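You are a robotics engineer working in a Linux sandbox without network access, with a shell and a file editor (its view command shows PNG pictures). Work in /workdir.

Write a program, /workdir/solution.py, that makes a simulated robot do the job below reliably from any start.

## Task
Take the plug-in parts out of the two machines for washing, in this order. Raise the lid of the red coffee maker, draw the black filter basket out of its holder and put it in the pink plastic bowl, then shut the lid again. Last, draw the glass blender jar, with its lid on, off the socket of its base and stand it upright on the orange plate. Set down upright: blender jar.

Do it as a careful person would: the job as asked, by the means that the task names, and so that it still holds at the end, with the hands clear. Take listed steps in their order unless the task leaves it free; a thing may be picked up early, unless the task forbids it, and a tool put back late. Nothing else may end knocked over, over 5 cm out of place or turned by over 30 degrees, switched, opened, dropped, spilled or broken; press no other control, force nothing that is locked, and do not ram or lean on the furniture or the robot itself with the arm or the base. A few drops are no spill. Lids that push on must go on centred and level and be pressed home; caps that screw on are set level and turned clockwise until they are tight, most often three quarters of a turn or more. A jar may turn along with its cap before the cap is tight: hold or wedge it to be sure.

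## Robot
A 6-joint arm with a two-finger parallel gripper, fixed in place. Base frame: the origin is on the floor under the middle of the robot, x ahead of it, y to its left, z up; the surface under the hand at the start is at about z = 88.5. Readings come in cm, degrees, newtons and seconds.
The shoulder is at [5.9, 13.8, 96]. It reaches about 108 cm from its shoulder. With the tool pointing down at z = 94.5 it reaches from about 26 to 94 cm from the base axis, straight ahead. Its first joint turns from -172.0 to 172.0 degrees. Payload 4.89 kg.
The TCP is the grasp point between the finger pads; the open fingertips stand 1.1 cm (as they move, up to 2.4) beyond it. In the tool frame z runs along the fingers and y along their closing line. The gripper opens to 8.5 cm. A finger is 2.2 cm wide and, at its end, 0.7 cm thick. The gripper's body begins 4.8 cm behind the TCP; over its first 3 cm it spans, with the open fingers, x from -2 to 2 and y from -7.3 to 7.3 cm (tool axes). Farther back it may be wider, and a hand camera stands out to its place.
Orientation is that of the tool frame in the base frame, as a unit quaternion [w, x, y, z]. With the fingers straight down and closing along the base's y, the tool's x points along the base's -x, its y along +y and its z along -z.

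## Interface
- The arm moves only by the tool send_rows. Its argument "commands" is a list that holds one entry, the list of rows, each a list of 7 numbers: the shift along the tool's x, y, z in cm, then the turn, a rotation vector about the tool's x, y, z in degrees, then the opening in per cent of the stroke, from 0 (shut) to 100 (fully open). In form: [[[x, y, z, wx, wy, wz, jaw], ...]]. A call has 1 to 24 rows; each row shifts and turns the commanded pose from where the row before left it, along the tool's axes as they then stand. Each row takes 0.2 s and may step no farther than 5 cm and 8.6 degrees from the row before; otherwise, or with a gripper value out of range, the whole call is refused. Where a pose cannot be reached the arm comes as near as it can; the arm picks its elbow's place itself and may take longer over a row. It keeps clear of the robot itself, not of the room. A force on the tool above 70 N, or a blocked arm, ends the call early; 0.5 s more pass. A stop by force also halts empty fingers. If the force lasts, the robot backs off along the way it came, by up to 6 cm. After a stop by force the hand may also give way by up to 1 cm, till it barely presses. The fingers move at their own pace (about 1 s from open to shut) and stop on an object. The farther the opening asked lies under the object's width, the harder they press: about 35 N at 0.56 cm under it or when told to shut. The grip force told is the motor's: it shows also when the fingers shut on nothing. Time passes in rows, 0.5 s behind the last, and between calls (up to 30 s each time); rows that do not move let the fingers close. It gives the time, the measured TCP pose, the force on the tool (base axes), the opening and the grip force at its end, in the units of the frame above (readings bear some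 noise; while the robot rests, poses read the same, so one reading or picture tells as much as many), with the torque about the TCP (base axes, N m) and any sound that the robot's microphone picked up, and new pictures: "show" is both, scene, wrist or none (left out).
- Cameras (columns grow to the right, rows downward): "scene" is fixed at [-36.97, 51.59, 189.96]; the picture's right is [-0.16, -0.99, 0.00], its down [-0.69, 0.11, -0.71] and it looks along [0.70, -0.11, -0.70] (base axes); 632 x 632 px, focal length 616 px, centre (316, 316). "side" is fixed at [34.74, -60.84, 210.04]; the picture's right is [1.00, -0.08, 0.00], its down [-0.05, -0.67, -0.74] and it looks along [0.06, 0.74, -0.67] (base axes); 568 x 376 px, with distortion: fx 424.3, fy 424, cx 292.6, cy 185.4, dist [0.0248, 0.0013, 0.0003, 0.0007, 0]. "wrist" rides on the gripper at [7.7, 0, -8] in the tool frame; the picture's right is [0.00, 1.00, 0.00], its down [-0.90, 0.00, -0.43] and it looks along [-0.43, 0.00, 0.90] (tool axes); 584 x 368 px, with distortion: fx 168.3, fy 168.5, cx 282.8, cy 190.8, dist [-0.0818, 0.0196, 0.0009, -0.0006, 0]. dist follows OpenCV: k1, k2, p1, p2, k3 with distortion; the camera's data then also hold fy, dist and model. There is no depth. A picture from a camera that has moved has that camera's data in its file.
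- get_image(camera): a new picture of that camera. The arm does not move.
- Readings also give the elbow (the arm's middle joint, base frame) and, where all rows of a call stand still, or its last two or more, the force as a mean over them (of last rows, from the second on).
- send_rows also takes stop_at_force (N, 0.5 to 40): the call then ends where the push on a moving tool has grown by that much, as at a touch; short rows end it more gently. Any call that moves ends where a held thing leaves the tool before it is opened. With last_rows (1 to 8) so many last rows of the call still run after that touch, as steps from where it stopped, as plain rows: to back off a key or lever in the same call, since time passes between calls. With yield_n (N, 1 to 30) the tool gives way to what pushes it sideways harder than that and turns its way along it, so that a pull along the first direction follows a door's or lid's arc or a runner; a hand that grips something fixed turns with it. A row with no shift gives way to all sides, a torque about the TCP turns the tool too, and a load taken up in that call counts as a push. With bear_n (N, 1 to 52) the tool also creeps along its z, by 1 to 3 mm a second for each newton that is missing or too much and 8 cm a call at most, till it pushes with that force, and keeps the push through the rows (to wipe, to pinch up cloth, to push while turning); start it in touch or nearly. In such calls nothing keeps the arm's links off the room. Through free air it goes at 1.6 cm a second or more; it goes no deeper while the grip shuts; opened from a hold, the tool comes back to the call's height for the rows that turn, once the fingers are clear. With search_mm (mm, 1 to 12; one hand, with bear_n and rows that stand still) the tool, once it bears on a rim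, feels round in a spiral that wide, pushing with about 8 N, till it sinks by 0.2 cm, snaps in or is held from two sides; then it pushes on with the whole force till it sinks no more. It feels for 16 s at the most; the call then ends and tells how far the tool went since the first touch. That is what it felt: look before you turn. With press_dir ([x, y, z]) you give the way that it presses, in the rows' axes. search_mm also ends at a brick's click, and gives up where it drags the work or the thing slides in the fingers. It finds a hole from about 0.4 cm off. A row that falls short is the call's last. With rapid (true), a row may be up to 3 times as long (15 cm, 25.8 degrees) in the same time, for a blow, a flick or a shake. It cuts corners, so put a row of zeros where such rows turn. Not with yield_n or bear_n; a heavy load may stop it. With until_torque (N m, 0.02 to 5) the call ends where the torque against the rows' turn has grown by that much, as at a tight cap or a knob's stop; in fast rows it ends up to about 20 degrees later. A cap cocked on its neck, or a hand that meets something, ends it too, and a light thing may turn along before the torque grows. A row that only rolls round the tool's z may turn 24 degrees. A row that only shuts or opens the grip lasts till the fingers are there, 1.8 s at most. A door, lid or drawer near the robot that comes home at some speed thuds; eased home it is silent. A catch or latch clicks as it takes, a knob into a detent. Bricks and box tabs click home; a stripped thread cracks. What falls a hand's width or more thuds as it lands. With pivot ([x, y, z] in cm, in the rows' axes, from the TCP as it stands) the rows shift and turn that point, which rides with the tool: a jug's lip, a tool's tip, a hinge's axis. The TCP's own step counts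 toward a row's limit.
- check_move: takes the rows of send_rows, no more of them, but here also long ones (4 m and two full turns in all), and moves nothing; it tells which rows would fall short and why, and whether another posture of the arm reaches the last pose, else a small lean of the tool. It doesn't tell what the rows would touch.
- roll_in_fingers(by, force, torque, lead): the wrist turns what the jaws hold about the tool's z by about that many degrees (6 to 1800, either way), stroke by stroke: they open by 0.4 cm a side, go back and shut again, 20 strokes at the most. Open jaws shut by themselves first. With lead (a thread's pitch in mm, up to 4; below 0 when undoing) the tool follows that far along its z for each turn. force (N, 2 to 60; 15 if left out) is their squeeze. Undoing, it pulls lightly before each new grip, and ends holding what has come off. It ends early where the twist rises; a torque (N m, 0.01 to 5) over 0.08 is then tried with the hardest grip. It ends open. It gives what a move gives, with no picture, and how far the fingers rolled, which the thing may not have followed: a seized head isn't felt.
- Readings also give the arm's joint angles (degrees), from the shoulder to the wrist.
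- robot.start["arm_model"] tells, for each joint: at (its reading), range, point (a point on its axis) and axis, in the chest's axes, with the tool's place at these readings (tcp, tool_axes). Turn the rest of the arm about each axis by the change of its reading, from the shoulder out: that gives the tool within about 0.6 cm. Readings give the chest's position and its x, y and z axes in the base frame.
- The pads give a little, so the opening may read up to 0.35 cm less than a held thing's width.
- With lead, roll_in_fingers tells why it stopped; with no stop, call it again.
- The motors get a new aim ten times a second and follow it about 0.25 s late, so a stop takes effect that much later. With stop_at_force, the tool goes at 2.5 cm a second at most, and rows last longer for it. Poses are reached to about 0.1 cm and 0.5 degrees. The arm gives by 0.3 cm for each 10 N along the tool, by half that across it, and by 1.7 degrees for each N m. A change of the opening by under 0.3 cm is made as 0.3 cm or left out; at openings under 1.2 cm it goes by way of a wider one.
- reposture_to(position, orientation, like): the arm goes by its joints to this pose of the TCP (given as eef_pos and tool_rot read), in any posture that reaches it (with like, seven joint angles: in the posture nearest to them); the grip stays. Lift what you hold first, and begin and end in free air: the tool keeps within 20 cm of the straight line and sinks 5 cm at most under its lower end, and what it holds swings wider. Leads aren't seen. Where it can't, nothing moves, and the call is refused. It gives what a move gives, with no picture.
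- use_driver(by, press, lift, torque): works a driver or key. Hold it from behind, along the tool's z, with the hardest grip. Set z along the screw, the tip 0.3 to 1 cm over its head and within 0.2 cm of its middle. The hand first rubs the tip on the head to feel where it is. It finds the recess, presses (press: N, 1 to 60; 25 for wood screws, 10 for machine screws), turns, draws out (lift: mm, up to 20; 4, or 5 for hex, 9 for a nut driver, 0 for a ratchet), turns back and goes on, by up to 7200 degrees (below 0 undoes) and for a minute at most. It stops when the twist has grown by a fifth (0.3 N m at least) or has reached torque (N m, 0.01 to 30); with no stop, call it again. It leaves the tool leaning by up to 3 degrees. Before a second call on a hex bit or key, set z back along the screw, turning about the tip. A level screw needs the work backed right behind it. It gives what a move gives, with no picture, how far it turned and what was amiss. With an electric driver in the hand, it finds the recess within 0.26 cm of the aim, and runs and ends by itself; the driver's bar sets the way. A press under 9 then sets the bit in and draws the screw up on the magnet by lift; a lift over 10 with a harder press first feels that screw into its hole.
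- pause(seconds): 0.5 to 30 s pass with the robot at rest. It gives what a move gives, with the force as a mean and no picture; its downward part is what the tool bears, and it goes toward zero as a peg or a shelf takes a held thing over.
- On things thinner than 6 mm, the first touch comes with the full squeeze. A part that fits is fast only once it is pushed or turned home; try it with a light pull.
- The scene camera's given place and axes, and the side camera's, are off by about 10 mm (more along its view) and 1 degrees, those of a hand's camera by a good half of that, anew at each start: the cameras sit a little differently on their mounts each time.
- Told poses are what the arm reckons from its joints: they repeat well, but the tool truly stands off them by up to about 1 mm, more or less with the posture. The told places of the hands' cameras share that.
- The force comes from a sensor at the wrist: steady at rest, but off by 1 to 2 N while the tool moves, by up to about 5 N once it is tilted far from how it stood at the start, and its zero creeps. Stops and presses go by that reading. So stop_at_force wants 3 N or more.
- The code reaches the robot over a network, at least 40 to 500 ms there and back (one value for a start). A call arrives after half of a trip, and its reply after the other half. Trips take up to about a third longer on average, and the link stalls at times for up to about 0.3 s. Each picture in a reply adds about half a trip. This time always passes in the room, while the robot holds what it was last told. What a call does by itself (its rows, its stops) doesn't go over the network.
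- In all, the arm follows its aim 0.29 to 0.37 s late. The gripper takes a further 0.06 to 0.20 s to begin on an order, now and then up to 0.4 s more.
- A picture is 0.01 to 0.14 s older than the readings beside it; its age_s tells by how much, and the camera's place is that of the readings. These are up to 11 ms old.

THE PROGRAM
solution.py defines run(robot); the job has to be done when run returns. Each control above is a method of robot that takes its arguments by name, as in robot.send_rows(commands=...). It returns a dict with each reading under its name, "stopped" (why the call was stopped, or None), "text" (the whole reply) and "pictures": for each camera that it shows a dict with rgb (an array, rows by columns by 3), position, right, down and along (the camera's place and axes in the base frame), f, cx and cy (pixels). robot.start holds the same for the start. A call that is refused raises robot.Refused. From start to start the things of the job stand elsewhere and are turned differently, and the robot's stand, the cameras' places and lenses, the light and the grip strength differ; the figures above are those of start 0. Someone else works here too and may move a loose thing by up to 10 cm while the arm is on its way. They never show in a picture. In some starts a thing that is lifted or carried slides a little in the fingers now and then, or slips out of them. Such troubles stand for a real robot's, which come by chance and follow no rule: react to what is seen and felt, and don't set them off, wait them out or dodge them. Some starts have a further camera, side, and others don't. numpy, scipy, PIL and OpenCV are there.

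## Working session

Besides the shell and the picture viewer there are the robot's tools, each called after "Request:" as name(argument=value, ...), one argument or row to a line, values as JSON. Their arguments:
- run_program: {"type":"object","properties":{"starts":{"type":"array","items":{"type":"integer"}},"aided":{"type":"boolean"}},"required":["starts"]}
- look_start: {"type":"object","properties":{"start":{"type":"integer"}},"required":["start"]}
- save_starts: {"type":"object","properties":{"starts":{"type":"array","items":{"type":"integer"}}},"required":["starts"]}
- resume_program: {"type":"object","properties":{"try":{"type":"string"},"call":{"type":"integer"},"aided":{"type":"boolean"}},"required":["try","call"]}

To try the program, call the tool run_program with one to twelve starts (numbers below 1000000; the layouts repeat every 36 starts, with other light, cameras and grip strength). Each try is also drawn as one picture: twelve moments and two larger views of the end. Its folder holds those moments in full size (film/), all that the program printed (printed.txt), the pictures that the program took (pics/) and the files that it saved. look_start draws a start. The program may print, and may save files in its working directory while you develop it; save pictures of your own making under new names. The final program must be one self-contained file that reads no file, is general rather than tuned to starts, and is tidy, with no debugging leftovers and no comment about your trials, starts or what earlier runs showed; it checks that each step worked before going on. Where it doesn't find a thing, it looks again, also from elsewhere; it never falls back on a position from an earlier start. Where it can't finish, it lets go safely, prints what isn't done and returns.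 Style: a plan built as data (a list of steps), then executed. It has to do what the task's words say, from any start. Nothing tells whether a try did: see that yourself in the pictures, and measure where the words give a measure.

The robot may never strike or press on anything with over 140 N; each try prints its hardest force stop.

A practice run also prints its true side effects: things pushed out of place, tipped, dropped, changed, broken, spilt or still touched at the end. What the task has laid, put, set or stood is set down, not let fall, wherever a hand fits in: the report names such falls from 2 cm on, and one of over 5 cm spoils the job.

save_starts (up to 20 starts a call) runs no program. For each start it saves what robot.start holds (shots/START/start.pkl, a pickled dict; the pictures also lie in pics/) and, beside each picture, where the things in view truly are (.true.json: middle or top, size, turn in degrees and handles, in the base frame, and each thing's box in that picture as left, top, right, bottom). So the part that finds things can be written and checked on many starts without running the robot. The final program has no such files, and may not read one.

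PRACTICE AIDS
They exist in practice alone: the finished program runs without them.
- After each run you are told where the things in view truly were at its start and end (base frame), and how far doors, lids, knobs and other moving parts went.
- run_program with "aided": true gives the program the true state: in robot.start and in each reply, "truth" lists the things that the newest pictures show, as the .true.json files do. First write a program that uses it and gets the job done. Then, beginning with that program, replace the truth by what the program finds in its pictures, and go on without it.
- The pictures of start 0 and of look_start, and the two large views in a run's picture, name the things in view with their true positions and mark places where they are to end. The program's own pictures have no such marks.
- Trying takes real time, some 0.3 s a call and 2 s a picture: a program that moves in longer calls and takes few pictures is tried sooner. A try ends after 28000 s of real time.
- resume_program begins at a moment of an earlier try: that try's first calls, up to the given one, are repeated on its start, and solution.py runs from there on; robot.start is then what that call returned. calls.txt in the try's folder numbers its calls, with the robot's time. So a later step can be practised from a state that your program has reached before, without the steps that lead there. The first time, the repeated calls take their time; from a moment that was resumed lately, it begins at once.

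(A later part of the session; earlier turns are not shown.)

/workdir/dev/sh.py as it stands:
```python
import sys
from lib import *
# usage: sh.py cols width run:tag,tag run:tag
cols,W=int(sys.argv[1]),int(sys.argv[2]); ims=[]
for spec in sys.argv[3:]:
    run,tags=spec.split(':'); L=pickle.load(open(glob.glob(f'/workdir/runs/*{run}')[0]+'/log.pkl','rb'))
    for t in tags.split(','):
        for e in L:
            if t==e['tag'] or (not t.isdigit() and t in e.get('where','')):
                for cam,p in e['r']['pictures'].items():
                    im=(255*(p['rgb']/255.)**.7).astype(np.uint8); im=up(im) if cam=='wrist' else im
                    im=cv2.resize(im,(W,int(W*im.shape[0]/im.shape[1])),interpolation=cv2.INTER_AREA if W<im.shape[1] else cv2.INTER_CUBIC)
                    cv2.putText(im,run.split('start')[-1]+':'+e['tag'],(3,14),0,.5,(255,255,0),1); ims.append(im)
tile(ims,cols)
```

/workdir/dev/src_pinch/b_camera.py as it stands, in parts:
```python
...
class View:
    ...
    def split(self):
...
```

Request:
run_program(
  starts=[10,39,40,41,43,44,45,48,49,50],
  aided=true,
)

```text
start 10: the program ran to its end; ended at 241 s after 106 calls; force stops 0; side effects: none; picture: runs/024_start10/film.png
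truly, at the start (base frame, cm): coffee maker lid middle [80.6, -18.2, 120.2], turned to 8.8 degrees (shut 0.0, open 82.0); filter basket middle [77.5, -18.5, 113.0], turned -84.0 degrees; plastic bowl middle [47.4, -34.0, 91.8], turned 67.0 degrees; blender jar middle [83.4, 32.3, 113.8], turned 108.0 degrees; plastic plate middle [48.4, -4.9, 89.5], turned -157.0 degrees; moka pot top middle [83.2, 5.2, 102.9], turned -30.0 degrees; coffee carafe middle [75.8, -15.8, 99.6], turned 121.0 degrees; moka pot middle [81.5, 6.2, 92.5], turned -30.0 degrees; coffee maker switch middle [68.8, -17.0, 90.3], slid to -0.0 (shut 0.0, open 0.3); coffee maker middle [79.7, -18.3, 103.3], turned -84.0 degrees; blender dial middle [76.8, 28.2, 94.9], turned to 0.0 degrees (shut 0.0, open 120.0); strainer middle [94.5, 2.1, 119.7], turned -90.0 degrees; blender rotor middle [84.0, 30.5, 105.5], turned to 0.0 degrees (shut 0.0, open 360.0); strainer middle [94.6, 17.1, 119.1], turned -90.0 degrees; blender base middle [84.0, 30.5, 95.8], turned -72.0 degrees; blender lid middle [84.0, 30.5, 126.4], turned -72.0 degrees
truly, at the end (base frame, cm): coffee maker lid middle [80.4, -18.1, 118.7], turned to -0.0 degrees (shut 0.0, open 82.0); filter basket middle [47.5, -34.0, 94.1], turned -82.0 degrees; plastic bowl middle [47.4, -34.0, 91.8], turned 67.0 degrees; blender jar middle [49.6, -3.5, 101.0], turned 53.0 degrees; plastic plate middle [48.4, -4.9, 89.5], turned -157.0 degrees; blender lid middle [48.4, -5.0, 113.6], turned -127.0 degrees; blender rotor middle [48.5, -5.0, 92.7], turned to 0.0 degrees (shut 0.0, open 360.0); coffee carafe middle [75.6, -15.8, 99.6], turned 122.0 degrees; coffee maker switch middle [68.6, -17.2, 90.3], slid to -0.0 (shut 0.0, open 0.3);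 coffee maker middle [79.5, -18.2, 103.3], turned -83.0 degrees
truly, parts that move: coffee maker lid turns from 0 (shut) to 82 (open) degrees: 8.8 at the start, -0 to 79.3 on the way, -0 at the end; coffee maker switch slides from 0 (shut) to 3 (open) mm: -0 at the start, -0 to -0 on the way, -0 at the end; blender dial turns from 0 (shut) to 120 (open) degrees: 0 at the start, 0 to 0 on the way, 0 at the end; blender rotor turns from 0 (shut) to 360 (open) degrees: 0 at the start, 0 to 0 on the way, 0 at the end; microwave power dial turns from 0 (shut) to 140 (open) degrees: 0 at the start, 0 to 0 on the way, 0 at the end; microwave time dial turns from 0 (shut) to 240 (open) degrees: -0 at the start, -0 to -0 on the way, -0 at the end; microwave door turns from 0 (shut) to 95 (open) degrees: 0 at the start, 0 to 0 on the way, 0 at the end; microwave start button slides from 0 (shut) to 3 (open) mm: -0 at the start, -0 to -0 on the way, -0 at the end
Done: find the machines, the bowl and the plate
Done: measure the coffee maker
Done: raise the coffee maker's lid
Done: put the filter basket in the bowl
Done: shut the coffee maker's lid
Done: find the plate again
Done: stand the blender jar on the plate

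start 39: the program ran to its end; ended at 236 s after 106 calls; force stops 0; side effects: none; picture: runs/024_start39/film.png
truly, at the start (base frame, cm): coffee maker lid middle [76.9, 44.1, 120.2], turned to 8.8 degrees (shut 0.0, open 82.0); filter basket middle [74.9, 41.7, 113.0], turned -39.0 degrees; plastic bowl middle [54.0, 11.0, 91.8], turned -103.0 degrees; blender jar middle [43.3, 81.8, 113.8], turned 153.0 degrees; plastic plate middle [21.6, 55.2, 89.5], turned -5.0 degrees; coffee carafe middle [71.8, 42.4, 99.6], turned 166.0 degrees; coffee maker switch middle [67.7, 36.6, 90.3], slid to -0.0 (shut 0.0, open 0.3)
truly, at the end (base frame, cm): coffee maker lid middle [76.7, 44.0, 118.7], turned to -0.0 degrees (shut 0.0, open 82.0); filter basket middle [54.1, 11.1, 94.1], turned -38.0 degrees; plastic bowl middle [54.0, 11.0, 91.8], turned -103.0 degrees; blender jar middle [20.1, 56.2, 101.0], turned 156.0 degrees; plastic plate middle [21.6, 55.2, 89.5], turned -5.0 degrees; blender lid middle [21.8, 55.5, 113.6], turned -24.0 degrees; blender rotor middle [21.8, 55.5, 92.7], turned to 0.0 degrees (shut 0.0, open 360.0); moka pot top middle [62.2, 62.5, 102.9], turned 15.0 degrees; microwave power dial middle [22.9, 79.7, 106.3], turned to 0.0 degrees (shut 0.0, open 140.0); blender dial middle [41.5, 74.2, 94.9], turned to 0.0 degrees (shut 0.0, open 120.0); coffee carafe middle [71.7, 42.3, 99.6], turned 167.0 degrees; moka pot middle [60.3, 62.0, 92.5], turned 15.0 degrees; microwave time dial middle [22.9, 79.6, 100.0], turned to -0.0 degrees (shut 0.0, open 240.0)
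truly, parts that move: coffee maker lid turns from 0 (shut) to 82 (open) degrees: 8.8 at the start, -0 to 79.5 on the way, -0 at the end; coffee maker switch slides from 0 (shut) to 3 (open) mm: -0 at the start, -0 to -0 on the way, -0 at the end; squeezer arm turns from 0 (shut) to 130 (open) degrees: 0 at the start, 0 to 0 on the way, 0 at the end; microwave power dial turns from 0 (shut) to 140 (open) degrees: 0 at the start, 0 to 0 on the way, 0 at the end; microwave time dial turns from 0 (shut) to 240 (open) degrees: -0 at the start, -0 to -0 on the way, -0 at the end; microwave start button slides from 0 (shut) to 3 (open) mm: -0 at the start, -0 to -0 on the way, -0 at the end; microwave stop button slides from 0 (shut) to 3 (open) mm: -0 at the start, -0 to -0 on the way, -0 at the end; blender dial turns from 0 (shut) to 120 (open) degrees: 0 at the start, 0 to 0 on the way, 0 at the end
Done: find the machines, the bowl and the plate
Done: measure the coffee maker
Done: raise the coffee maker's lid
Done: put the filter basket in the bowl
Done: shut the coffee maker's lid
Done: find the plate again
Done: stand the blender jar on the plate

start 40: the program ran to its end; ended at 261 s after 106 calls; force stops 0; side effects: none; picture: runs/024_start40/film.png
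truly, at the start (base frame, cm): coffee maker lid middle [85.6, -13.2, 120.2], turned to 8.8 degrees (shut 0.0, open 82.0); filter basket middle [82.5, -13.5, 113.0], turned -84.0 degrees; plastic bowl middle [37.5, -18.1, 91.8], turned 98.0 degrees; blender jar middle [88.4, 37.3, 113.8], turned 108.0 degrees; plastic plate middle [60.5, 15.4, 89.5], turned 49.0 degrees; crockery cupboard middle door middle [53.1, -3.7, 178.5], turned to 70.0 degrees (shut 0.0, open 100.0)
truly, at the end (base frame, cm): coffee maker lid middle [85.5, -13.2, 118.7], turned to -0.0 degrees (shut 0.0, open 82.0); filter basket middle [37.5, -18.2, 94.1], turned -42.0 degrees; plastic bowl middle [37.5, -18.2, 91.8], turned 98.0 degrees; blender jar middle [60.5, 17.3, 101.0], turned 108.0 degrees; plastic plate middle [60.5, 15.4, 89.5], turned 49.0 degrees; blender lid middle [61.1, 15.5, 113.6], turned -72.0 degrees; blender rotor middle [61.1, 15.6, 92.7], turned to 0.0 degrees (shut 0.0, open 360.0); coffee carafe middle [80.8, -10.8, 99.6], turned 121.0 degrees; coffee maker switch middle [73.7, -12.0, 90.3], slid to -0.0 (shut 0.0, open 0.3); moka pot top middle [88.2, 10.2, 102.9], turned -30.0 degrees; coffee maker middle [84.7, -13.3, 103.3], turned -84.0 degrees; moka pot middle [86.5, 11.2, 92.5], turned -30.0 degrees; strainer middle [99.5, 7.1, 119.7], turned -90.0 degrees
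truly, parts that move: coffee maker lid turns from 0 (shut) to 82 (open) degrees: 8.8 at the start, -0 to 79.9 on the way, -0 at the end; crockery cupboard middle door turns from 0 (shut) to 100 (open) degrees: 70 at the start, 70 to 70 on the way, 70 at the end; coffee maker switch slides from 0 (shut) to 3 (open) mm: -0 at the start, -0 to -0 on the way, -0 at the end; microwave power dial turns from 0 (shut) to 140 (open) degrees: 0 at the start, 0 to 0 on the way, 0 at the end; squeezer arm turns from 0 (shut) to 130 (open) degrees: 0 at the start, 0 to 0 on the way, 0 at the end; sandwich maker lid turns from 0 (shut) to 100 (open) degrees: -0 at the start, -0 to -0 on the way, -0 at the end; cutlery chest upper drawer slides from 0 (shut) to 380 (open) mm: 0 at the start, 0 to 0 on the way, 0 at the end; blender dial turns from 0 (shut) to 120 (open) degrees: 0 at the start, 0 to 0 on the way, 0 at the end
Done: find the machines, the bowl and the plate
Done: measure the coffee maker
Done: raise the coffee maker's lid
Done: put the filter basket in the bowl
Done: shut the coffee maker's lid
Done: find the plate again
Done: stand the blender jar on the plate

start 41: the program ran to its end; ended at 228 s after 106 calls; force stops 0; side effects: none; picture: runs/024_start41/film.png
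truly, at the start (base frame, cm): coffee maker lid middle [90.6, -18.2, 120.2], turned to 8.8 degrees (shut 0.0, open 82.0); filter basket middle [87.5, -18.5, 113.0], turned -84.0 degrees; plastic bowl middle [64.0, -20.9, 91.8], turned 70.0 degrees; blender jar middle [93.4, 32.3, 113.8], turned 108.0 degrees; plastic plate middle [44.5, 4.9, 89.5], turned 9.0 degrees
truly, at the end (base frame, cm): coffee maker lid middle [90.4, -18.2, 118.7], turned to -0.0 degrees (shut 0.0, open 82.0); filter basket middle [63.9, -20.8, 94.1], turned -82.0 degrees; plastic bowl middle [64.0, -20.9, 91.8], turned 70.0 degrees; blender jar middle [45.2, 6.4, 101.0], turned 66.0 degrees; plastic plate middle [44.5, 4.9, 89.5], turned 9.0 degrees; blender lid middle [44.6, 4.6, 113.6], turned -113.0 degrees; blender rotor middle [44.5, 4.7, 92.7], turned to 0.3 degrees (shut 0.0, open 360.0); coffee carafe middle [85.7, -15.8, 99.6], turned 122.0 degrees; coffee maker switch middle [78.6, -17.2, 90.3], slid to -0.0 (shut 0.0, open 0.3)
truly, parts that move: coffee maker lid turns from 0 (shut) to 82 (open) degrees: 8.8 at the start, -0 to 79 on the way, -0 at the end; microwave power dial turns from 0 (shut) to 140 (open) degrees: 0 at the start, 0 to 0 on the way, 0 at the end; coffee maker switch slides from 0 (shut) to 3 (open) mm: -0 at the start, -0 to -0 on the way, -0 at the end; squeezer arm turns from 0 (shut) to 130 (open) degrees: 0 at the start, 0 to 0 on the way, 0 at the end; sandwich maker lid turns from 0 (shut) to 100 (open) degrees: -0 at the start, -0 to -0 on the way, -0 at the end; microwave time dial turns from 0 (shut) to 240 (open) degrees: -0 at the start, -0 to -0 on the way, -0 at the end; blender rotor turns from 0 (shut) to 360 (open) degrees: 0 at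 the start, 0 to 0.4 on the way, 0.3 at the end; blender dial turns from 0 (shut) to 120 (open) degrees: 0 at the start, 0 to 0 on the way, 0 at the end
Done: find the machines, the bowl and the plate
Done: measure the coffee maker
Done: raise the coffee maker's lid
Done: put the filter basket in the bowl
Done: shut the coffee maker's lid
Done: find the plate again
Done: stand the blender jar on the plate

start 43: the program ran to its end; ended at 258 s after 112 calls; force stops 0; side effects: none; picture: runs/024_start43/film.png
truly, at the start (base frame, cm): coffee maker lid middle [85.6, -23.2, 120.2], turned to 8.8 degrees (shut 0.0, open 82.0); filter basket middle [82.5, -23.5, 113.0], turned -84.0 degrees; plastic bowl middle [54.1, -34.0, 91.8], turned 134.0 degrees; blender jar middle [88.4, 27.3, 113.8], turned 108.0 degrees; plastic plate middle [56.6, 10.2, 89.5], turned 6.0 degrees; crockery cupboard middle door middle [53.1, -13.7, 178.5], turned to 70.0 degrees (shut 0.0, open 100.0)
truly, at the end (base frame, cm): coffee maker lid middle [85.4, -23.1, 118.7], turned to -0.0 degrees (shut 0.0, open 82.0); filter basket middle [53.9, -34.2, 94.1], turned -85.0 degrees; plastic bowl middle [54.1, -34.0, 91.8], turned 134.0 degrees; blender jar middle [57.9, 11.5, 101.0], turned 73.0 degrees; plastic plate middle [56.6, 10.2, 89.5], turned 6.0 degrees; blender lid middle [57.4, 9.7, 113.6], turned -107.0 degrees; blender rotor middle [57.4, 9.7, 92.7], turned to 0.0 degrees (shut 0.0, open 360.0); coffee carafe middle [80.6, -20.8, 99.6], turned 122.0 degrees; moka pot top middle [88.2, 0.2, 102.9], turned -30.0 degrees; coffee maker switch middle [73.6, -22.2, 90.3], slid to -0.0 (shut 0.0, open 0.3); coffee maker middle [84.5, -23.2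, 103.3], turned -83.0 degrees; moka pot middle [86.5, 1.2, 92.5], turned -30.0 degrees
truly, parts that move: coffee maker lid turns from 0 (shut) to 82 (open) degrees: 8.8 at the start, -0 to 78.9 on the way, -0 at the end; crockery cupboard middle door turns from 0 (shut) to 100 (open) degrees: 70 at the start, 70 to 70 on the way, 70 at the end; coffee maker switch slides from 0 (shut) to 3 (open) mm: -0 at the start, -0 to -0 on the way, -0 at the end; blender dial turns from 0 (shut) to 120 (open) degrees: 0 at the start, 0 to 0 on the way, 0 at the end; microwave power dial turns from 0 (shut) to 140 (open) degrees: 0 at the start, 0 to 0 on the way, 0 at the end; microwave door turns from 0 (shut) to 95 (open) degrees: 0 at the start, 0 to 0 on the way, 0 at the end; microwave time dial turns from 0 (shut) to 240 (open) degrees: -0 at the start, -0 to -0 on the way, -0 at the end; corner cupboard right door turns from 0 (shut) to 100 (open) degrees: 0 at the start, 0 to 0 on the way, 0 at the end
Done: find the machines, the bowl and the plate
Done: measure the coffee maker
Done: raise the coffee maker's lid
Done: put the filter basket in the bowl
Done: shut the coffee maker's lid
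Done: find the plate again
Done: stand the blender jar on the plate

start 44: the program ran to its end; ended at 244 s after 115 calls; force stops 0; side effects: none; picture: runs/024_start44/film.png
truly, at the start (base frame, cm): coffee maker lid middle [85.6, -18.2, 120.2], turned to 8.8 degrees (shut 0.0, open 82.0); filter basket middle [82.5, -18.5, 113.0], turned -84.0 degrees; plastic bowl middle [56.6, -25.6, 91.8], turned -160.0 degrees; blender jar middle [88.4, 32.3, 113.8], turned 108.0 degrees; plastic plate middle [46.3, 18.6, 89.5], turned 68.0 degrees; crockery cupboard middle door middle [53.1, -8.7, 178.5], turned to 70.0 degrees (shut 0.0, open 100.0)
truly, at the end (base frame, cm): coffee maker lid middle [85.4, -18.2, 118.7], turned to -0.0 degrees (shut 0.0, open 82.0); filter basket middle [56.5, -25.6, 94.1], turned -82.0 degrees; plastic bowl middle [56.6, -25.6, 91.8], turned -160.0 degrees; blender jar middle [46.9, 20.3, 101.0], turned 83.0 degrees; plastic plate middle [46.3, 18.6, 89.5], turned 68.0 degrees; blender lid middle [46.7, 18.5, 113.6], turned -97.0 degrees; blender rotor middle [46.7, 18.5, 92.7], turned to 0.0 degrees (shut 0.0, open 360.0); moka pot top middle [88.2, 5.2, 102.9], turned -30.0 degrees; coffee carafe middle [80.6, -15.8, 99.6], turned 122.0 degrees; coffee maker switch middle [73.6, -17.2, 90.3], slid to -0.0 (shut 0.0, open 0.3); moka pot middle [86.5, 6.2, 92.5], turned -30.0 degrees
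truly, parts that move: coffee maker lid turns from 0 (shut) to 82 (open) degrees: 8.8 at the start, -0 to 78.6 on the way, -0 at the end; crockery cupboard middle door turns from 0 (shut) to 100 (open) degrees: 70 at the start, 70 to 70 on the way, 70 at the end; microwave power dial turns from 0 (shut) to 140 (open) degrees: 0 at the start, 0 to 0 on the way, 0 at the end; microwave time dial turns from 0 (shut) to 240 (open) degrees: -0 at the start, -0 to -0 on the way, -0 at the end; blender dial turns from 0 (shut) to 120 (open) degrees: 0 at the start, 0 to 0 on the way, 0 at the end; blender rotor turns from 0 (shut) to 360 (open) degrees: 0 at the start, 0 to 0 on the way, 0 at the end; microwave start button slides from 0 (shut) to 3 (open) mm: -0 at the start, -0 to -0 on the way, -0 at the end; microwave stop button slides from 0 (shut) to 3 (open) mm: -0 at the start, -0 to -0 on the way, -0 at the end
Done: find the machines, the bowl and the plate
Done: measure the coffee maker
Done: raise the coffee maker's lid
put the filter basket in the bowl: what was held has left the fingers
Done: put the filter basket in the bowl
Done: shut the coffee maker's lid
Done: find the plate again
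Done: stand the blender jar on the plate

start 45: the program ran to its end; ended at 244 s after 106 calls; force stops 0; side effects: none; picture: runs/024_start45/film.png
truly, at the start (base frame, cm): coffee maker lid middle [44.1, -69.9, 120.2], turned to 8.8 degrees (shut 0.0, open 82.0); filter basket middle [41.7, -67.9, 113.0], turned -129.0 degrees; plastic bowl middle [14.4, -53.2, 91.8], turned 160.0 degrees; blender jar middle [81.8, -36.2, 113.8], turned 63.0 degrees; plastic plate middle [33.9, -21.8, 89.5], turned 138.0 degrees; microwave door middle [83.4, 4.7, 102.5], turned to 0.0 degrees (shut 0.0, open 95.0)
truly, at the end (base frame, cm): coffee maker lid middle [44.0, -69.7, 118.7], turned to -0.0 degrees (shut 0.0, open 82.0); filter basket middle [14.6, -53.1, 94.1], turned 132.0 degrees; plastic bowl middle [14.4, -53.2, 91.8], turned 160.0 degrees; blender jar middle [36.0, -21.5, 101.0], turned 21.0 degrees; plastic plate middle [33.9, -21.8, 89.5], turned 138.0 degrees; blender lid middle [34.3, -22.2, 113.6], turned -159.0 degrees; blender rotor middle [34.3, -22.2, 92.7], turned to 0.0 degrees (shut 0.0, open 360.0); coffee carafe middle [42.3, -64.7, 99.6], turned 77.0 degrees; coffee maker switch middle [36.3, -60.7, 90.3], slid to -0.0 (shut 0.0, open 0.3); moka pot top middle [62.5, -55.2, 102.9], turned -75.0 degrees; coffee maker middle [43.3, -69.2, 103.3], turned -128.0 degrees
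truly, parts that move: coffee maker lid turns from 0 (shut) to 82 (open) degrees: 8.8 at the start, -0 to 80.2 on the way, -0 at the end; microwave door turns from 0 (shut) to 95 (open) degrees: 0 at the start, 0 to 0 on the way, 0 at the end; microwave power dial turns from 0 (shut) to 140 (open) degrees: 0 at the start, 0 to 0 on the way, 0 at the end; microwave time dial turns from 0 (shut) to 240 (open) degrees: -0 at the start, -0 to -0 on the way, -0 at the end; corner cupboard right door turns from 0 (shut) to 100 (open) degrees: 0 at the start, 0 to 0 on the way, 0 at the end; blender dial turns from 0 (shut) to 120 (open) degrees: 0 at the start, 0 to 0 on the way, 0 at the end; blender rotor turns from 0 (shut) to 360 (open) degrees: 0 at the start, 0 to 0 on the way, 0 at the end; microwave start button slides from 0 (shut) to 3 (open) mm: -0 at the start, -0 to -0 on the way, -0 at the end
Done: find the machines, the bowl and the plate
Done: measure the coffee maker
Done: raise the coffee maker's lid
Done: put the filter basket in the bowl
Done: shut the coffee maker's lid
Done: find the plate again
Done: stand the blender jar on the plate

start 48: the program ran to its end; ended at 230 s after 106 calls; force stops 0; side effects: none; picture: runs/024_start48/film.png
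truly, at the start (base frame, cm): coffee maker lid middle [85.6, -18.2, 120.2], turned to 8.8 degrees (shut 0.0, open 82.0); filter basket middle [82.5, -18.5, 113.0], turned -84.0 degrees; plastic bowl middle [49.9, -28.2, 91.8], turned -14.0 degrees; blender jar middle [88.4, 32.3, 113.8], turned 108.0 degrees; plastic plate middle [58.3, 20.9, 89.5], turned -172.0 degrees; crockery cupboard middle door middle [53.1, -8.7, 178.5], turned to 70.0 degrees (shut 0.0, open 100.0)
truly, at the end (base frame, cm): coffee maker lid middle [85.5, -18.2, 118.7], turned to -0.0 degrees (shut 0.0, open 82.0); filter basket middle [49.8, -28.2, 94.1], turned -83.0 degrees; plastic bowl middle [49.9, -28.2, 91.8], turned -14.0 degrees; blender jar middle [57.9, 22.8, 101.0], turned 110.0 degrees; plastic plate middle [58.3, 20.9, 89.5], turned -172.0 degrees; blender lid middle [58.5, 21.1, 113.6], turned -70.0 degrees; blender rotor middle [58.5, 21.1, 92.7], turned to 0.0 degrees (shut 0.0, open 360.0); moka pot top middle [88.2, 5.2, 102.9], turned -30.0 degrees; coffee carafe middle [80.8, -15.7, 99.6], turned 121.0 degrees; coffee maker switch middle [73.7, -17.0, 90.3], slid to -0.0 (shut 0.0, open 0.3); moka pot middle [86.5, 6.2, 92.5], turned -30.0 degrees; strainer middle [99.5, 2.1, 119.7], turned -90.0 degrees; blender dial middle [81.8, 28.2, 94.9], turned to 0.0 degrees (shut 0.0, open 120.0); coffee maker middle [84.7, -18.3, 103.3], turned -84.0 degrees
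truly, parts that move: coffee maker lid turns from 0 (shut) to 82 (open) degrees: 8.8 at the start, -0 to 78.3 on the way, -0 at the end; crockery cupboard middle door turns from 0 (shut) to 100 (open) degrees: 70 at the start, 70 to 70 on the way, 70 at the end; microwave power dial turns from 0 (shut) to 140 (open) degrees: 0 at the start, 0 to 0 on the way, 0 at the end; microwave time dial turns from 0 (shut) to 240 (open) degrees: -0 at the start, -0 to -0 on the way, -0 at the end; microwave start button slides from 0 (shut) to 3 (open) mm: -0 at the start, -0 to -0 on the way, -0 at the end; microwave stop button slides from 0 (shut) to 3 (open) mm: -0 at the start, -0 to -0 on the way, -0 at the end; blender dial turns from 0 (shut) to 120 (open) degrees: 0 at the start, 0 to 0 on the way, 0 at the end; microwave door turns from 0 (shut) to 95 (open) degrees: 0 at the start, 0 to 0 on the way, 0 at the end
Done: find the machines, the bowl and the plate
Done: measure the coffee maker
Done: raise the coffee maker's lid
Done: put the filter basket in the bowl
Done: shut the coffee maker's lid
Done: find the plate again
Done: stand the blender jar on the plate

start 49: the program ran to its end; ended at 239 s after 108 calls; force stops 0; side effects: none; picture: runs/024_start49/film.png
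truly, at the start (base frame, cm): coffee maker lid middle [85.6, -13.2, 120.2], turned to 8.8 degrees (shut 0.0, open 82.0); filter basket middle [82.5, -13.5, 113.0], turned -84.0 degrees; plastic bowl middle [61.1, 4.3, 91.8], turned 176.0 degrees; blender jar middle [88.4, 37.3, 113.8], turned 108.0 degrees; plastic plate middle [59.5, 35.9, 89.5], turned -94.0 degrees; crockery cupboard right door middle [51.2, -49.4, 178.5], turned to 81.0 degrees (shut 0.0, open 100.0)
truly, at the end (base frame, cm): coffee maker lid middle [85.4, -13.2, 118.7], turned to -0.0 degrees (shut 0.0, open 82.0); filter basket middle [61.2, 4.2, 94.1], turned -84.0 degrees; plastic bowl middle [61.1, 4.3, 91.8], turned 176.0 degrees; blender jar middle [58.6, 37.2, 101.0], turned 110.0 degrees; plastic plate middle [59.5, 35.9, 89.5], turned -94.0 degrees; blender lid middle [59.2, 35.4, 113.6], turned -70.0 degrees; blender rotor middle [59.2, 35.4, 92.7], turned to -0.0 degrees (shut 0.0, open 360.0); moka pot top middle [88.2, 10.2, 102.9], turned -30.0 degrees; blender dial middle [81.8, 33.2, 94.9], turned to 0.0 degrees (shut 0.0, open 120.0); microwave power dial middle [72.5, 50.1, 106.3], turned to 0.0 degrees (shut 0.0, open 140.0); coffee carafe middle [80.7, -10.8, 99.6], turned 122.0 degrees; moka pot middle [86.5, 11.2, 92.5], turned -30.0 degrees; microwave time dial middle [72.5, 50.1, 100.0], turned to -0.0 degrees (shut 0.0, open 240.0); strainer middle [99.6, 22.1, 119.1], turned -90.0 degrees; strainer middle [99.5, 7.1, 119.7], turned -90.0 degrees; coffee maker switch middle [73.6, -12.2, 90.3], slid to -0.0 (shut 0.0, open 0.3)
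truly, parts that move: coffee maker lid turns from 0 (shut) to 82 (open) degrees: 8.8 at the start, -0 to 79.6 on the way, -0 at the end; crockery cupboard right door turns from 0 (shut) to 100 (open) degrees: 81 at the start, 81 to 81 on the way, 81 at the end; microwave power dial turns from 0 (shut) to 140 (open) degrees: 0 at the start, 0 to 0 on the way, 0 at the end; coffee maker switch slides from 0 (shut) to 3 (open) mm: -0 at the start, -0 to -0 on the way, -0 at the end; squeezer arm turns from 0 (shut) to 130 (open) degrees: 0 at the start, 0 to 0 on the way, 0 at the end; sandwich maker lid turns from 0 (shut) to 100 (open) degrees: -0 at the start, -0 to -0 on the way, -0 at the end; blender dial turns from 0 (shut) to 120 (open) degrees: 0 at the start, 0 to 0 on the way, 0 at the end; microwave time dial turns from 0 (shut) to 240 (open) degrees: -0 at the start, -0 to -0 on the way, -0 at the end
Done: find the machines, the bowl and the plate
Done: measure the coffee maker
Done: raise the coffee maker's lid
Done: put the filter basket in the bowl
Done: shut the coffee maker's lid
Done: find the plate again
Done: stand the blender jar on the plate

start 50: the program ran to its end; ended at 238 s after 106 calls; force stops 0; side effects: none; picture: runs/024_start50/film.png
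truly, at the start (base frame, cm): coffee maker lid middle [90.6, -18.2, 120.2], turned to 8.8 degrees (shut 0.0, open 82.0); filter basket middle [87.5, -18.5, 113.0], turned -84.0 degrees; plastic bowl middle [49.5, -29.6, 91.8], turned -166.0 degrees; blender jar middle [93.4, 32.3, 113.8], turned 108.0 degrees; plastic plate middle [53.1, 9.8, 89.5], turned 119.0 degrees
truly, at the end (base frame, cm): coffee maker lid middle [90.4, -18.1, 118.7], turned to -0.0 degrees (shut 0.0, open 82.0); filter basket middle [49.3, -29.6, 94.1], turned -83.0 degrees; plastic bowl middle [49.4, -29.6, 91.8], turned -166.0 degrees; blender jar middle [53.7, 11.7, 101.0], turned 77.0 degrees; plastic plate middle [53.1, 9.8, 89.5], turned 119.0 degrees; blender lid middle [53.3, 9.9, 113.6], turned -103.0 degrees; blender rotor middle [53.3, 9.9, 92.7], turned to 0.0 degrees (shut 0.0, open 360.0); coffee carafe middle [85.7, -15.8, 99.6], turned 122.0 degrees; coffee maker switch middle [78.6, -17.1, 90.3], slid to -0.0 (shut 0.0, open 0.3)
truly, parts that move: coffee maker lid turns from 0 (shut) to 82 (open) degrees: 8.8 at the start, -0 to 78.2 on the way, -0 at the end; microwave power dial turns from 0 (shut) to 140 (open) degrees: 0 at the start, 0 to 0 on the way, 0 at the end; coffee maker switch slides from 0 (shut) to 3 (open) mm: -0 at the start, -0 to -0 on the way, -0 at the end; squeezer arm turns from 0 (shut) to 130 (open) degrees: 0 at the start, 0 to 0 on the way, 0 at the end; sandwich maker lid turns from 0 (shut) to 100 (open) degrees: -0 at the start, -0 to -0 on the way, -0 at the end; cutlery chest upper drawer slides from 0 (shut) to 380 (open) mm: 0 at the start, 0 to 0 on the way, 0 at the end; blender dial turns from 0 (shut) to 120 (open) degrees: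 0 at the start, 0 to 0 on the way, 0 at the end; microwave time dial turns from 0 (shut) to 240 (open) degrees: -0 at the start, -0 to -0 on the way, -0 at the end
Done: find the machines, the bowl and the plate
Done: measure the coffee maker
Done: raise the coffee maker's lid
Done: put the filter basket in the bowl
Done: shut the coffee maker's lid
Done: find the plate again
Done: stand the blender jar on the plate
```

```bash
cd /workdir; grep -E 'draw_basket|put_basket|leave_bail|free_hand|bail_lie|TRUE filter' runs/024_start44/trace.txt | cut -c1-210; cat > dev/fits.py <<'EOF'
import sys,glob,re,collections,numpy as np
A=collections.defaultdict(list)
for pat in sys.argv[1:]:
  for f in sorted(glob.glob(f'/workdir/runs/{pat}/trace.txt')):
    who=''
    for line in open(f):
        m=re.match(r'\d+ \d+s (\S+)',line)
        if m: who='<'.join(m.group(1).split('<')[1:3]); continue
        m=re.match(r'\s+= (\w+) (\w*) \((.*)\)',line)
        if m: A[(who,m.group(1),m.group(2))].append((float(m.group(3).split()[-1]),f.split('start')[1].split('/')[0]))
for k,v in A.items():
    v.sort(); print(' '.join(k),len(v),'min',v[:3],'med',v[len(v)//2][0],'max',v[-1])
EOF
python dev/fits.py '024*'
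```

```text
      TRUE filter basket [82.5 -18.5 113.0] -84.0 0
28 62s move<look<draw_basket p[82.14 -18.73 124.52] F[-3.9 -2.0 -1.6] M[0.25 -0.56 0.15] w8.49 q[-31 21 66 121 66 -31]   
29 63s look<draw_basket<move_basket p[82.13 -18.73 124.51] F[-4.0 -2.32 -2.02] M[0.3 -0.6 0.17] w8.49 q[-31 21 66 121 66 -31]   
      = bail_lie  (96.53 0.70)
30 66s move<draw_basket<move_basket p[79.58 -19.02 121.84] F[-2.3 -1.4 -0.7] M[0.21 -0.33 0.09] w2.53 q[-30 21 64 110 72 57]   
31 69s move<draw_basket<move_basket p[81.6 -18.86 118.3] F[-3.0 -1.3 -1.4] M[0.18 -0.47 0.07] w2.53 q[-29 24 66 114 73 58] feel6  
32 70s grip<draw_basket<move_basket p[81.59 -18.87 118.34] F[-2.71 -1.21 -0.8] M[0.23 -0.44 0.1] w0.55 q[-29 24 66 114 73 58]   
33 72s move<draw_basket<move_basket p[81.61 -18.8 121.76] F[-2.3 -1.4 -1.6] M[0.22 -0.4 0.08] w0.00 q[-29 24 60 109 73 58] feel10 stopped in row 3: the held thing left the tool; the commande 
34 73s grip<put_basket_aside<free_hand p[81.62 -18.8 121.74] F[-2.19 -1.57 -1.75] M[0.2 -0.39 0.06] w0.00 q[-29 24 60 109 73 58]   
35 74s grip<leave_bail<put_basket_aside p[81.62 -18.8 121.74] F[-2.19 -1.54 -1.72] M[0.22 -0.37 0.08] w2.60 q[-29 24 60 109 73 58]   
36 77s move<leave_bail<put_basket_aside p[79.63 -19.02 125.23] F[-2.2 -1.3 -1.7] M[0.21 -0.38 0.08] w2.60 q[-30 22 58 105 72 57] feel4  
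37 81s move<look<draw_basket p[82.11 -18.73 124.58] F[-4.3 -2.1 -1.3] M[0.28 -0.59 0.15] w8.49 q[-31 21 66 120 67 -31]   
38 82s look<draw_basket<move_basket p[82.13 -18.79 124.52] F[-3.83 -1.84 -1.77] M[0.19 -0.58 0.09] w8.49 q[-31 21 66 121 66 -31]   
      TRUE filter basket [82.2 -18.5 113.0] -83.0 0
      = bail_lie  (97.97 0.71)
39 86s move<draw_basket<move_basket p[79.55 -19.03 121.77] F[-3.2 -1.5 -0.9] M[0.23 -0.47 0.09] w2.53 q[-30 21 65 111 72 56]   
40 88s move<draw_basket<move_basket p[81.67 -18.8 118.28] F[-2.9 -1.3 -1.1] M[0.18 -0.44 0.08] w2.53 q[-29 24 66 114 73 57] feel6  
41 89s grip<draw_basket<move_basket p[81.67 -18.8 118.28] F[-2.71 -1.37 -0.83] M[0.22 -0.43 0.07] w0.55 q[-29 24 66 114 73 57]   
42 95s move<draw_basket<move_basket p[78.77 -19.09 129.82] F[-5.2 -2.7 -2.6] M[0.29 -0.65 0.22] w0.55 q[-35 14 76 133 58 60] feel10  
43 97s move<draw_basket<move_basket p[64.5 -21.02 129.8] F[-4.6 -3.0 -2.4] M[0.32 -0.57 0.26] w0.55 q[-48 -4 94 126 50 48]   
      TRUE filter basket [57.3 -33.5 113.0] -82.0 2
      TRUE filter basket [56.5 -25.5 102.0] -82.0 2
52 112s grip<leave_bail<move_basket p[56.07 -25.85 99.39] F[-2.66 -1.08 -0.85] M[0.21 -0.41 0.09] w2.60 q[-52 3 119 138 64 34]   
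53 114s move<leave_bail<move_basket p[54.01 -26.06 102.86] F[-2.4 -1.4 -1.4] M[0.2 -0.38 0.08] w2.60 q[-55 -2 118 131 64 31] feel4  
      TRUE filter basket [56.5 -25.6 94.1] -82.0 3
survey locate holder_shape 10 min [(0.58, '45'), (0.77, '10'), (0.79, '39')] med 0.85 max (0.9, '50')
survey locate blender_shape 10 min [(0.66, '39'), (0.77, '10'), (0.85, '48')] med 0.92 max (0.95, '49')
survey locate bowl_shape 10 min [(0.55, '45'), (0.7, '41'), (0.74, '49')] med 0.98 max (1.0, '50')
survey locate plate_shape 10 min [(0.63, '49'), (0.67, '10'), (0.85, '43')] med 0.95 max (1.0, '48')
measure_coffee_maker locate holder_shape 50 min [(0.64, '39'), (0.74, '44'), (0.76, '43')] med 0.88 max (0.96, '10')
measure_coffee_maker logo_side  20 min [(0.84, '49'), (0.86, '43'), (0.87, '41')] med 0.91 max (0.98, '39')
see_lid<lid_is_up lid  10 min [(0.43, '48'), (0.46, '39'), (0.47, '45')] med 0.48 max (0.54, '41')
draw_basket<move_basket bail_lie  11 min [(0.64, '45'), (0.7, '41'), (0.7, '44')] med 0.72 max (0.79, '43')
find<lower_basket locate bowl_shape 20 min [(0.58, '43'), (0.6, '49'), (0.7, '10')] med 0.82 max (1.0, '45')
basket_is_in_bowl locate filled_bowl_shape 10 min [(0.57, '49'), (0.75, '43'), (0.76, '44')] med 0.85 max (0.96, '45')
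basket_is_in_bowl locate basket_shape 10 min [(0.28, '49'), (0.36, '43'), (0.5, '10')] med 0.53 max (0.7, '48')
see_lid<shut_lid lid  20 min [(0.43, '48'), (0.46, '39'), (0.46, '40')] med 0.8 max (0.98, '45')
see_lid<lid_is_shut lid  10 min [(0.11, '40'), (0.11, '48'), (0.13, '49')] med 0.16 max (0.2, '44')
find<look_at_plate locate plate_shape 10 min [(0.9, '41'), (0.91, '43'), (0.94, '49')] med 0.98 max (1.0, '48')
measure_jar<hook_jar locate blender_shape 40 min [(0.88, '48'), (0.89, '48'), (0.9, '10')] med 0.93 max (0.98, '40')
measure_jar<hook_jar handle_side  10 min [(0.74, '40'), (0.79, '45'), (0.8, '48')] med 0.87 max (0.96, '43')
plate_is_under_jar<lower_jar locate plate_shape 21 min [(0.33, '43'), (0.61, '43'), (0.69, '43')] med 0.83 max (1.0, '48')
jar_is_on_plate locate standing_jar_shape 10 min [(0.77, '44'), (0.78, '40'), (0.82, '45')] med 0.85 max (1.0, '41')
jar_is_on_plate locate plate_shape 10 min [(0.7, '49'), (0.73, '41'), (0.77, '45')] med 0.81 max (0.85, '40')
find<find_plate_past_jar locate plate_shape 1 min [(0.73, '43')] med 0.73 max (0.73, '43')
```

View /workdir/runs/024_start44/film.png

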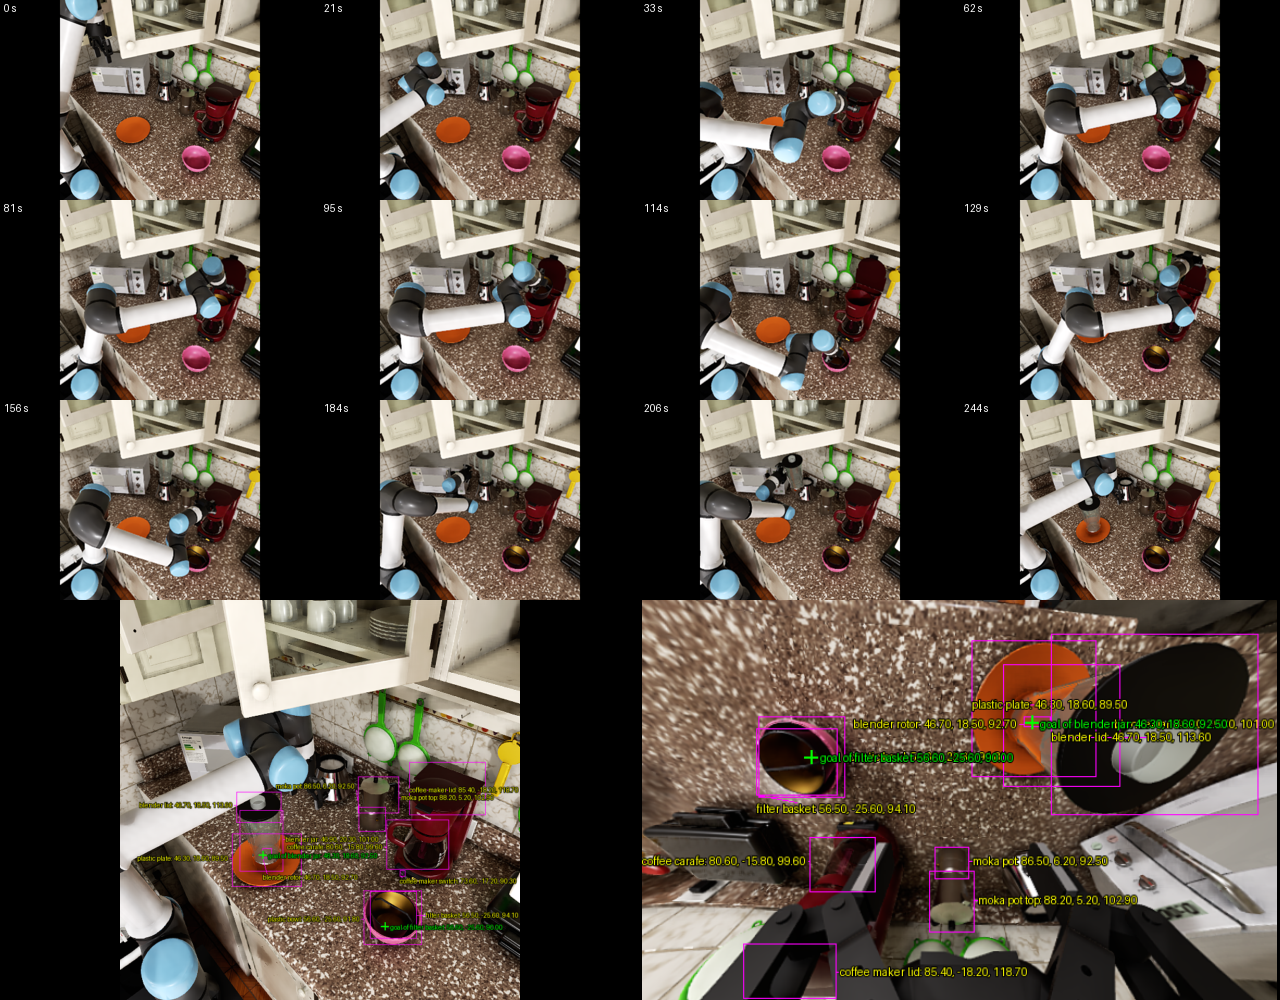

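```bash
cd /workdir/dev; ./py sh.py 3 520 024_start43:plate_is_under,basket_is_in 024_start49:basket_is_in,lid_is_shut; grep -A3 -E 'plate_is_under|past_jar' ../runs/024_start43/trace.txt | grep -E 'locate|look' | cut -c1-150; grep -E 'raise_lid|pull_lid|shut_lid|TRUE coffee maker \[' ../runs/024_start44/trace.txt | cut -c1-190
```

```text
92 214s look<plate_is_under_jar<lower_jar p[57.41 17.03 107.93] F[0.2 4.82 -7.7] M[0.64 0.0 -0.65] w6.36 q[10 15 138 233 104 85]   
      = locate plate_shape ([56.63 10.07 0.00] 0.33)
95 220s look<find<find_plate_past_jar p[49.77 16.73 115.89] F[0.12 4.64 -8.37] M[0.65 -0.23 -0.61] w6.36 q[25 0 136 213 133 92]   
      = locate plate_shape ([56.78 9.90 0.00] 0.73)
98 226s look<plate_is_under_jar<lower_jar p[59.49 16.38 107.92] F[0.33 4.81 -7.9] M[0.65 -0.17 -0.65] w6.36 q[18 20 129 227 126 90]   
      = locate plate_shape ([56.48 9.70 0.00] 0.61)
104 237s look<plate_is_under_jar<lower_jar p[59.46 16.32 104.55] F[0.27 6.04 3.89] M[0.54 -0.17 -0.69] w6.39 q[18 25 130 233 126 90]   
      = locate plate_shape ([56.45 9.87 0.00] 0.69)
      TRUE coffee maker [84.7 -18.3 103.3] -84.0 0
22 42s move<raise_lid p[67.14 -20.3 117.44] F[-8.8 -4.8 -1.2] M[0.15 -0.37 0.64] w0.00 q[-47 11 120 207 45 -10]   
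23 44s move<raise_lid p[71.37 -19.73 117.52] F[-9.1 -5.1 -1.8] M[0.15 -0.46 0.69] w0.00 q[-42 16 114 206 49 -9] feel6  
24 56s move<raise_lid p[87.96 -17.81 136.96] F[-10.1 -5.0 -2.6] M[0.16 -0.48 0.68] w0.00 q[-29 25 69 173 62 -5] feel10  
25 57s move<raise_lid p[83.96 -18.29 136.99] F[-8.9 -4.9 -1.5] M[0.18 -0.38 0.67] w0.00 q[-32 20 77 175 60 -6]   
56 120s move<shut_lid p[62.26 -21.21 127.96] F[-6.1 -3.2 -1.2] M[0.29 -0.63 0.38] w8.51 q[-48 -9 104 140 55 -30]   
58 122s look<see_lid<shut_lid p[70.19 -20.24 136.06] F[-9.3 -4.63 -2.37] M[0.16 -0.51 0.53] w8.51 q[-46 5 98 181 41 -9]   
59 124s move<pull_lid_forward<shut_lid p[83.25 -18.73 140.26] F[-9.7 -4.8 -2.5] M[0.15 -0.43 0.45] w7.25 q[-36 22 73 178 47 -4]   
60 128s move<pull_lid_forward<shut_lid p[90.01 -17.96 139.59] F[-9.7 -4.9 -2.2] M[0.13 -0.39 0.48] w7.25 q[-31 31 60 175 52 -4] feel6  
61 130s grip<pull_lid_forward<shut_lid p[90.02 -17.82 139.64] F[-9.98 -2.69 -1.81] M[0.11 -0.38 0.46] w4.37 q[-31 31 60 175 52 -4]   
62 135s move<pull_lid_forward<shut_lid p[78.87 -19.36 133.58] F[-6.4 -1.5 -2.1] M[0.16 -0.4 0.54] w4.37 q[-39 18 88 188 44 -5] feel15  
63 137s grip<pull_lid_forward<shut_lid p[78.82 -19.34 133.58] F[-8.99 -3.9 -2.61] M[0.13 -0.41 0.51] w7.29 q[-39 18 88 188 44 -6]   
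64 138s move<pull_lid_forward<shut_lid p[73.76 -20.09 133.76] F[-8.5 -5.1 -2.3] M[0.14 -0.39 0.54] w7.29 q[-43 12 95 189 40 -6]   
66 140s look<see_lid<shut_lid p[70.17 -20.24 135.94] F[-9.31 -4.33 -2.29] M[0.16 -0.46 0.47] w8.49 q[-46 5 98 181 41 -9]   
67 142s move<shut_lid p[73.35 -19.65 139.42] F[-8.6 -4.5 -2.0] M[0.17 -0.5 0.54] w0.00 q[-41 6 89 168 48 -11]   
68 147s move<shut_lid p[81.05 -18.76 136.78] F[-9.3 -4.8 -1.5] M[0.18 -0.45 0.57] w0.00 q[-35 16 81 172 54 -9] feel8  
69 154s move<shut_lid p[72.66 -19.69 122.9] F[-9.0 -4.4 -1.4] M[0.18 -0.43 0.54] w0.00 q[-42 12 108 193 47 -12] feel8  
70 156s move<shut_lid p[72.43 -19.8 120.52] F[-8.7 -4.5 -0.8] M[0.19 -0.54 0.56] w0.00 q[-42 14 110 197 47 -12] feel5 stopped in row 8: the force on the tool changed by as much a heard: thud
71 158s move<shut_lid p[68.25 -20.46 126.05] F[-6.4 -3.8 -2.1] M[0.3 -0.68 0.41] w0.00 q[-44 0 103 155 50 -26]   
```

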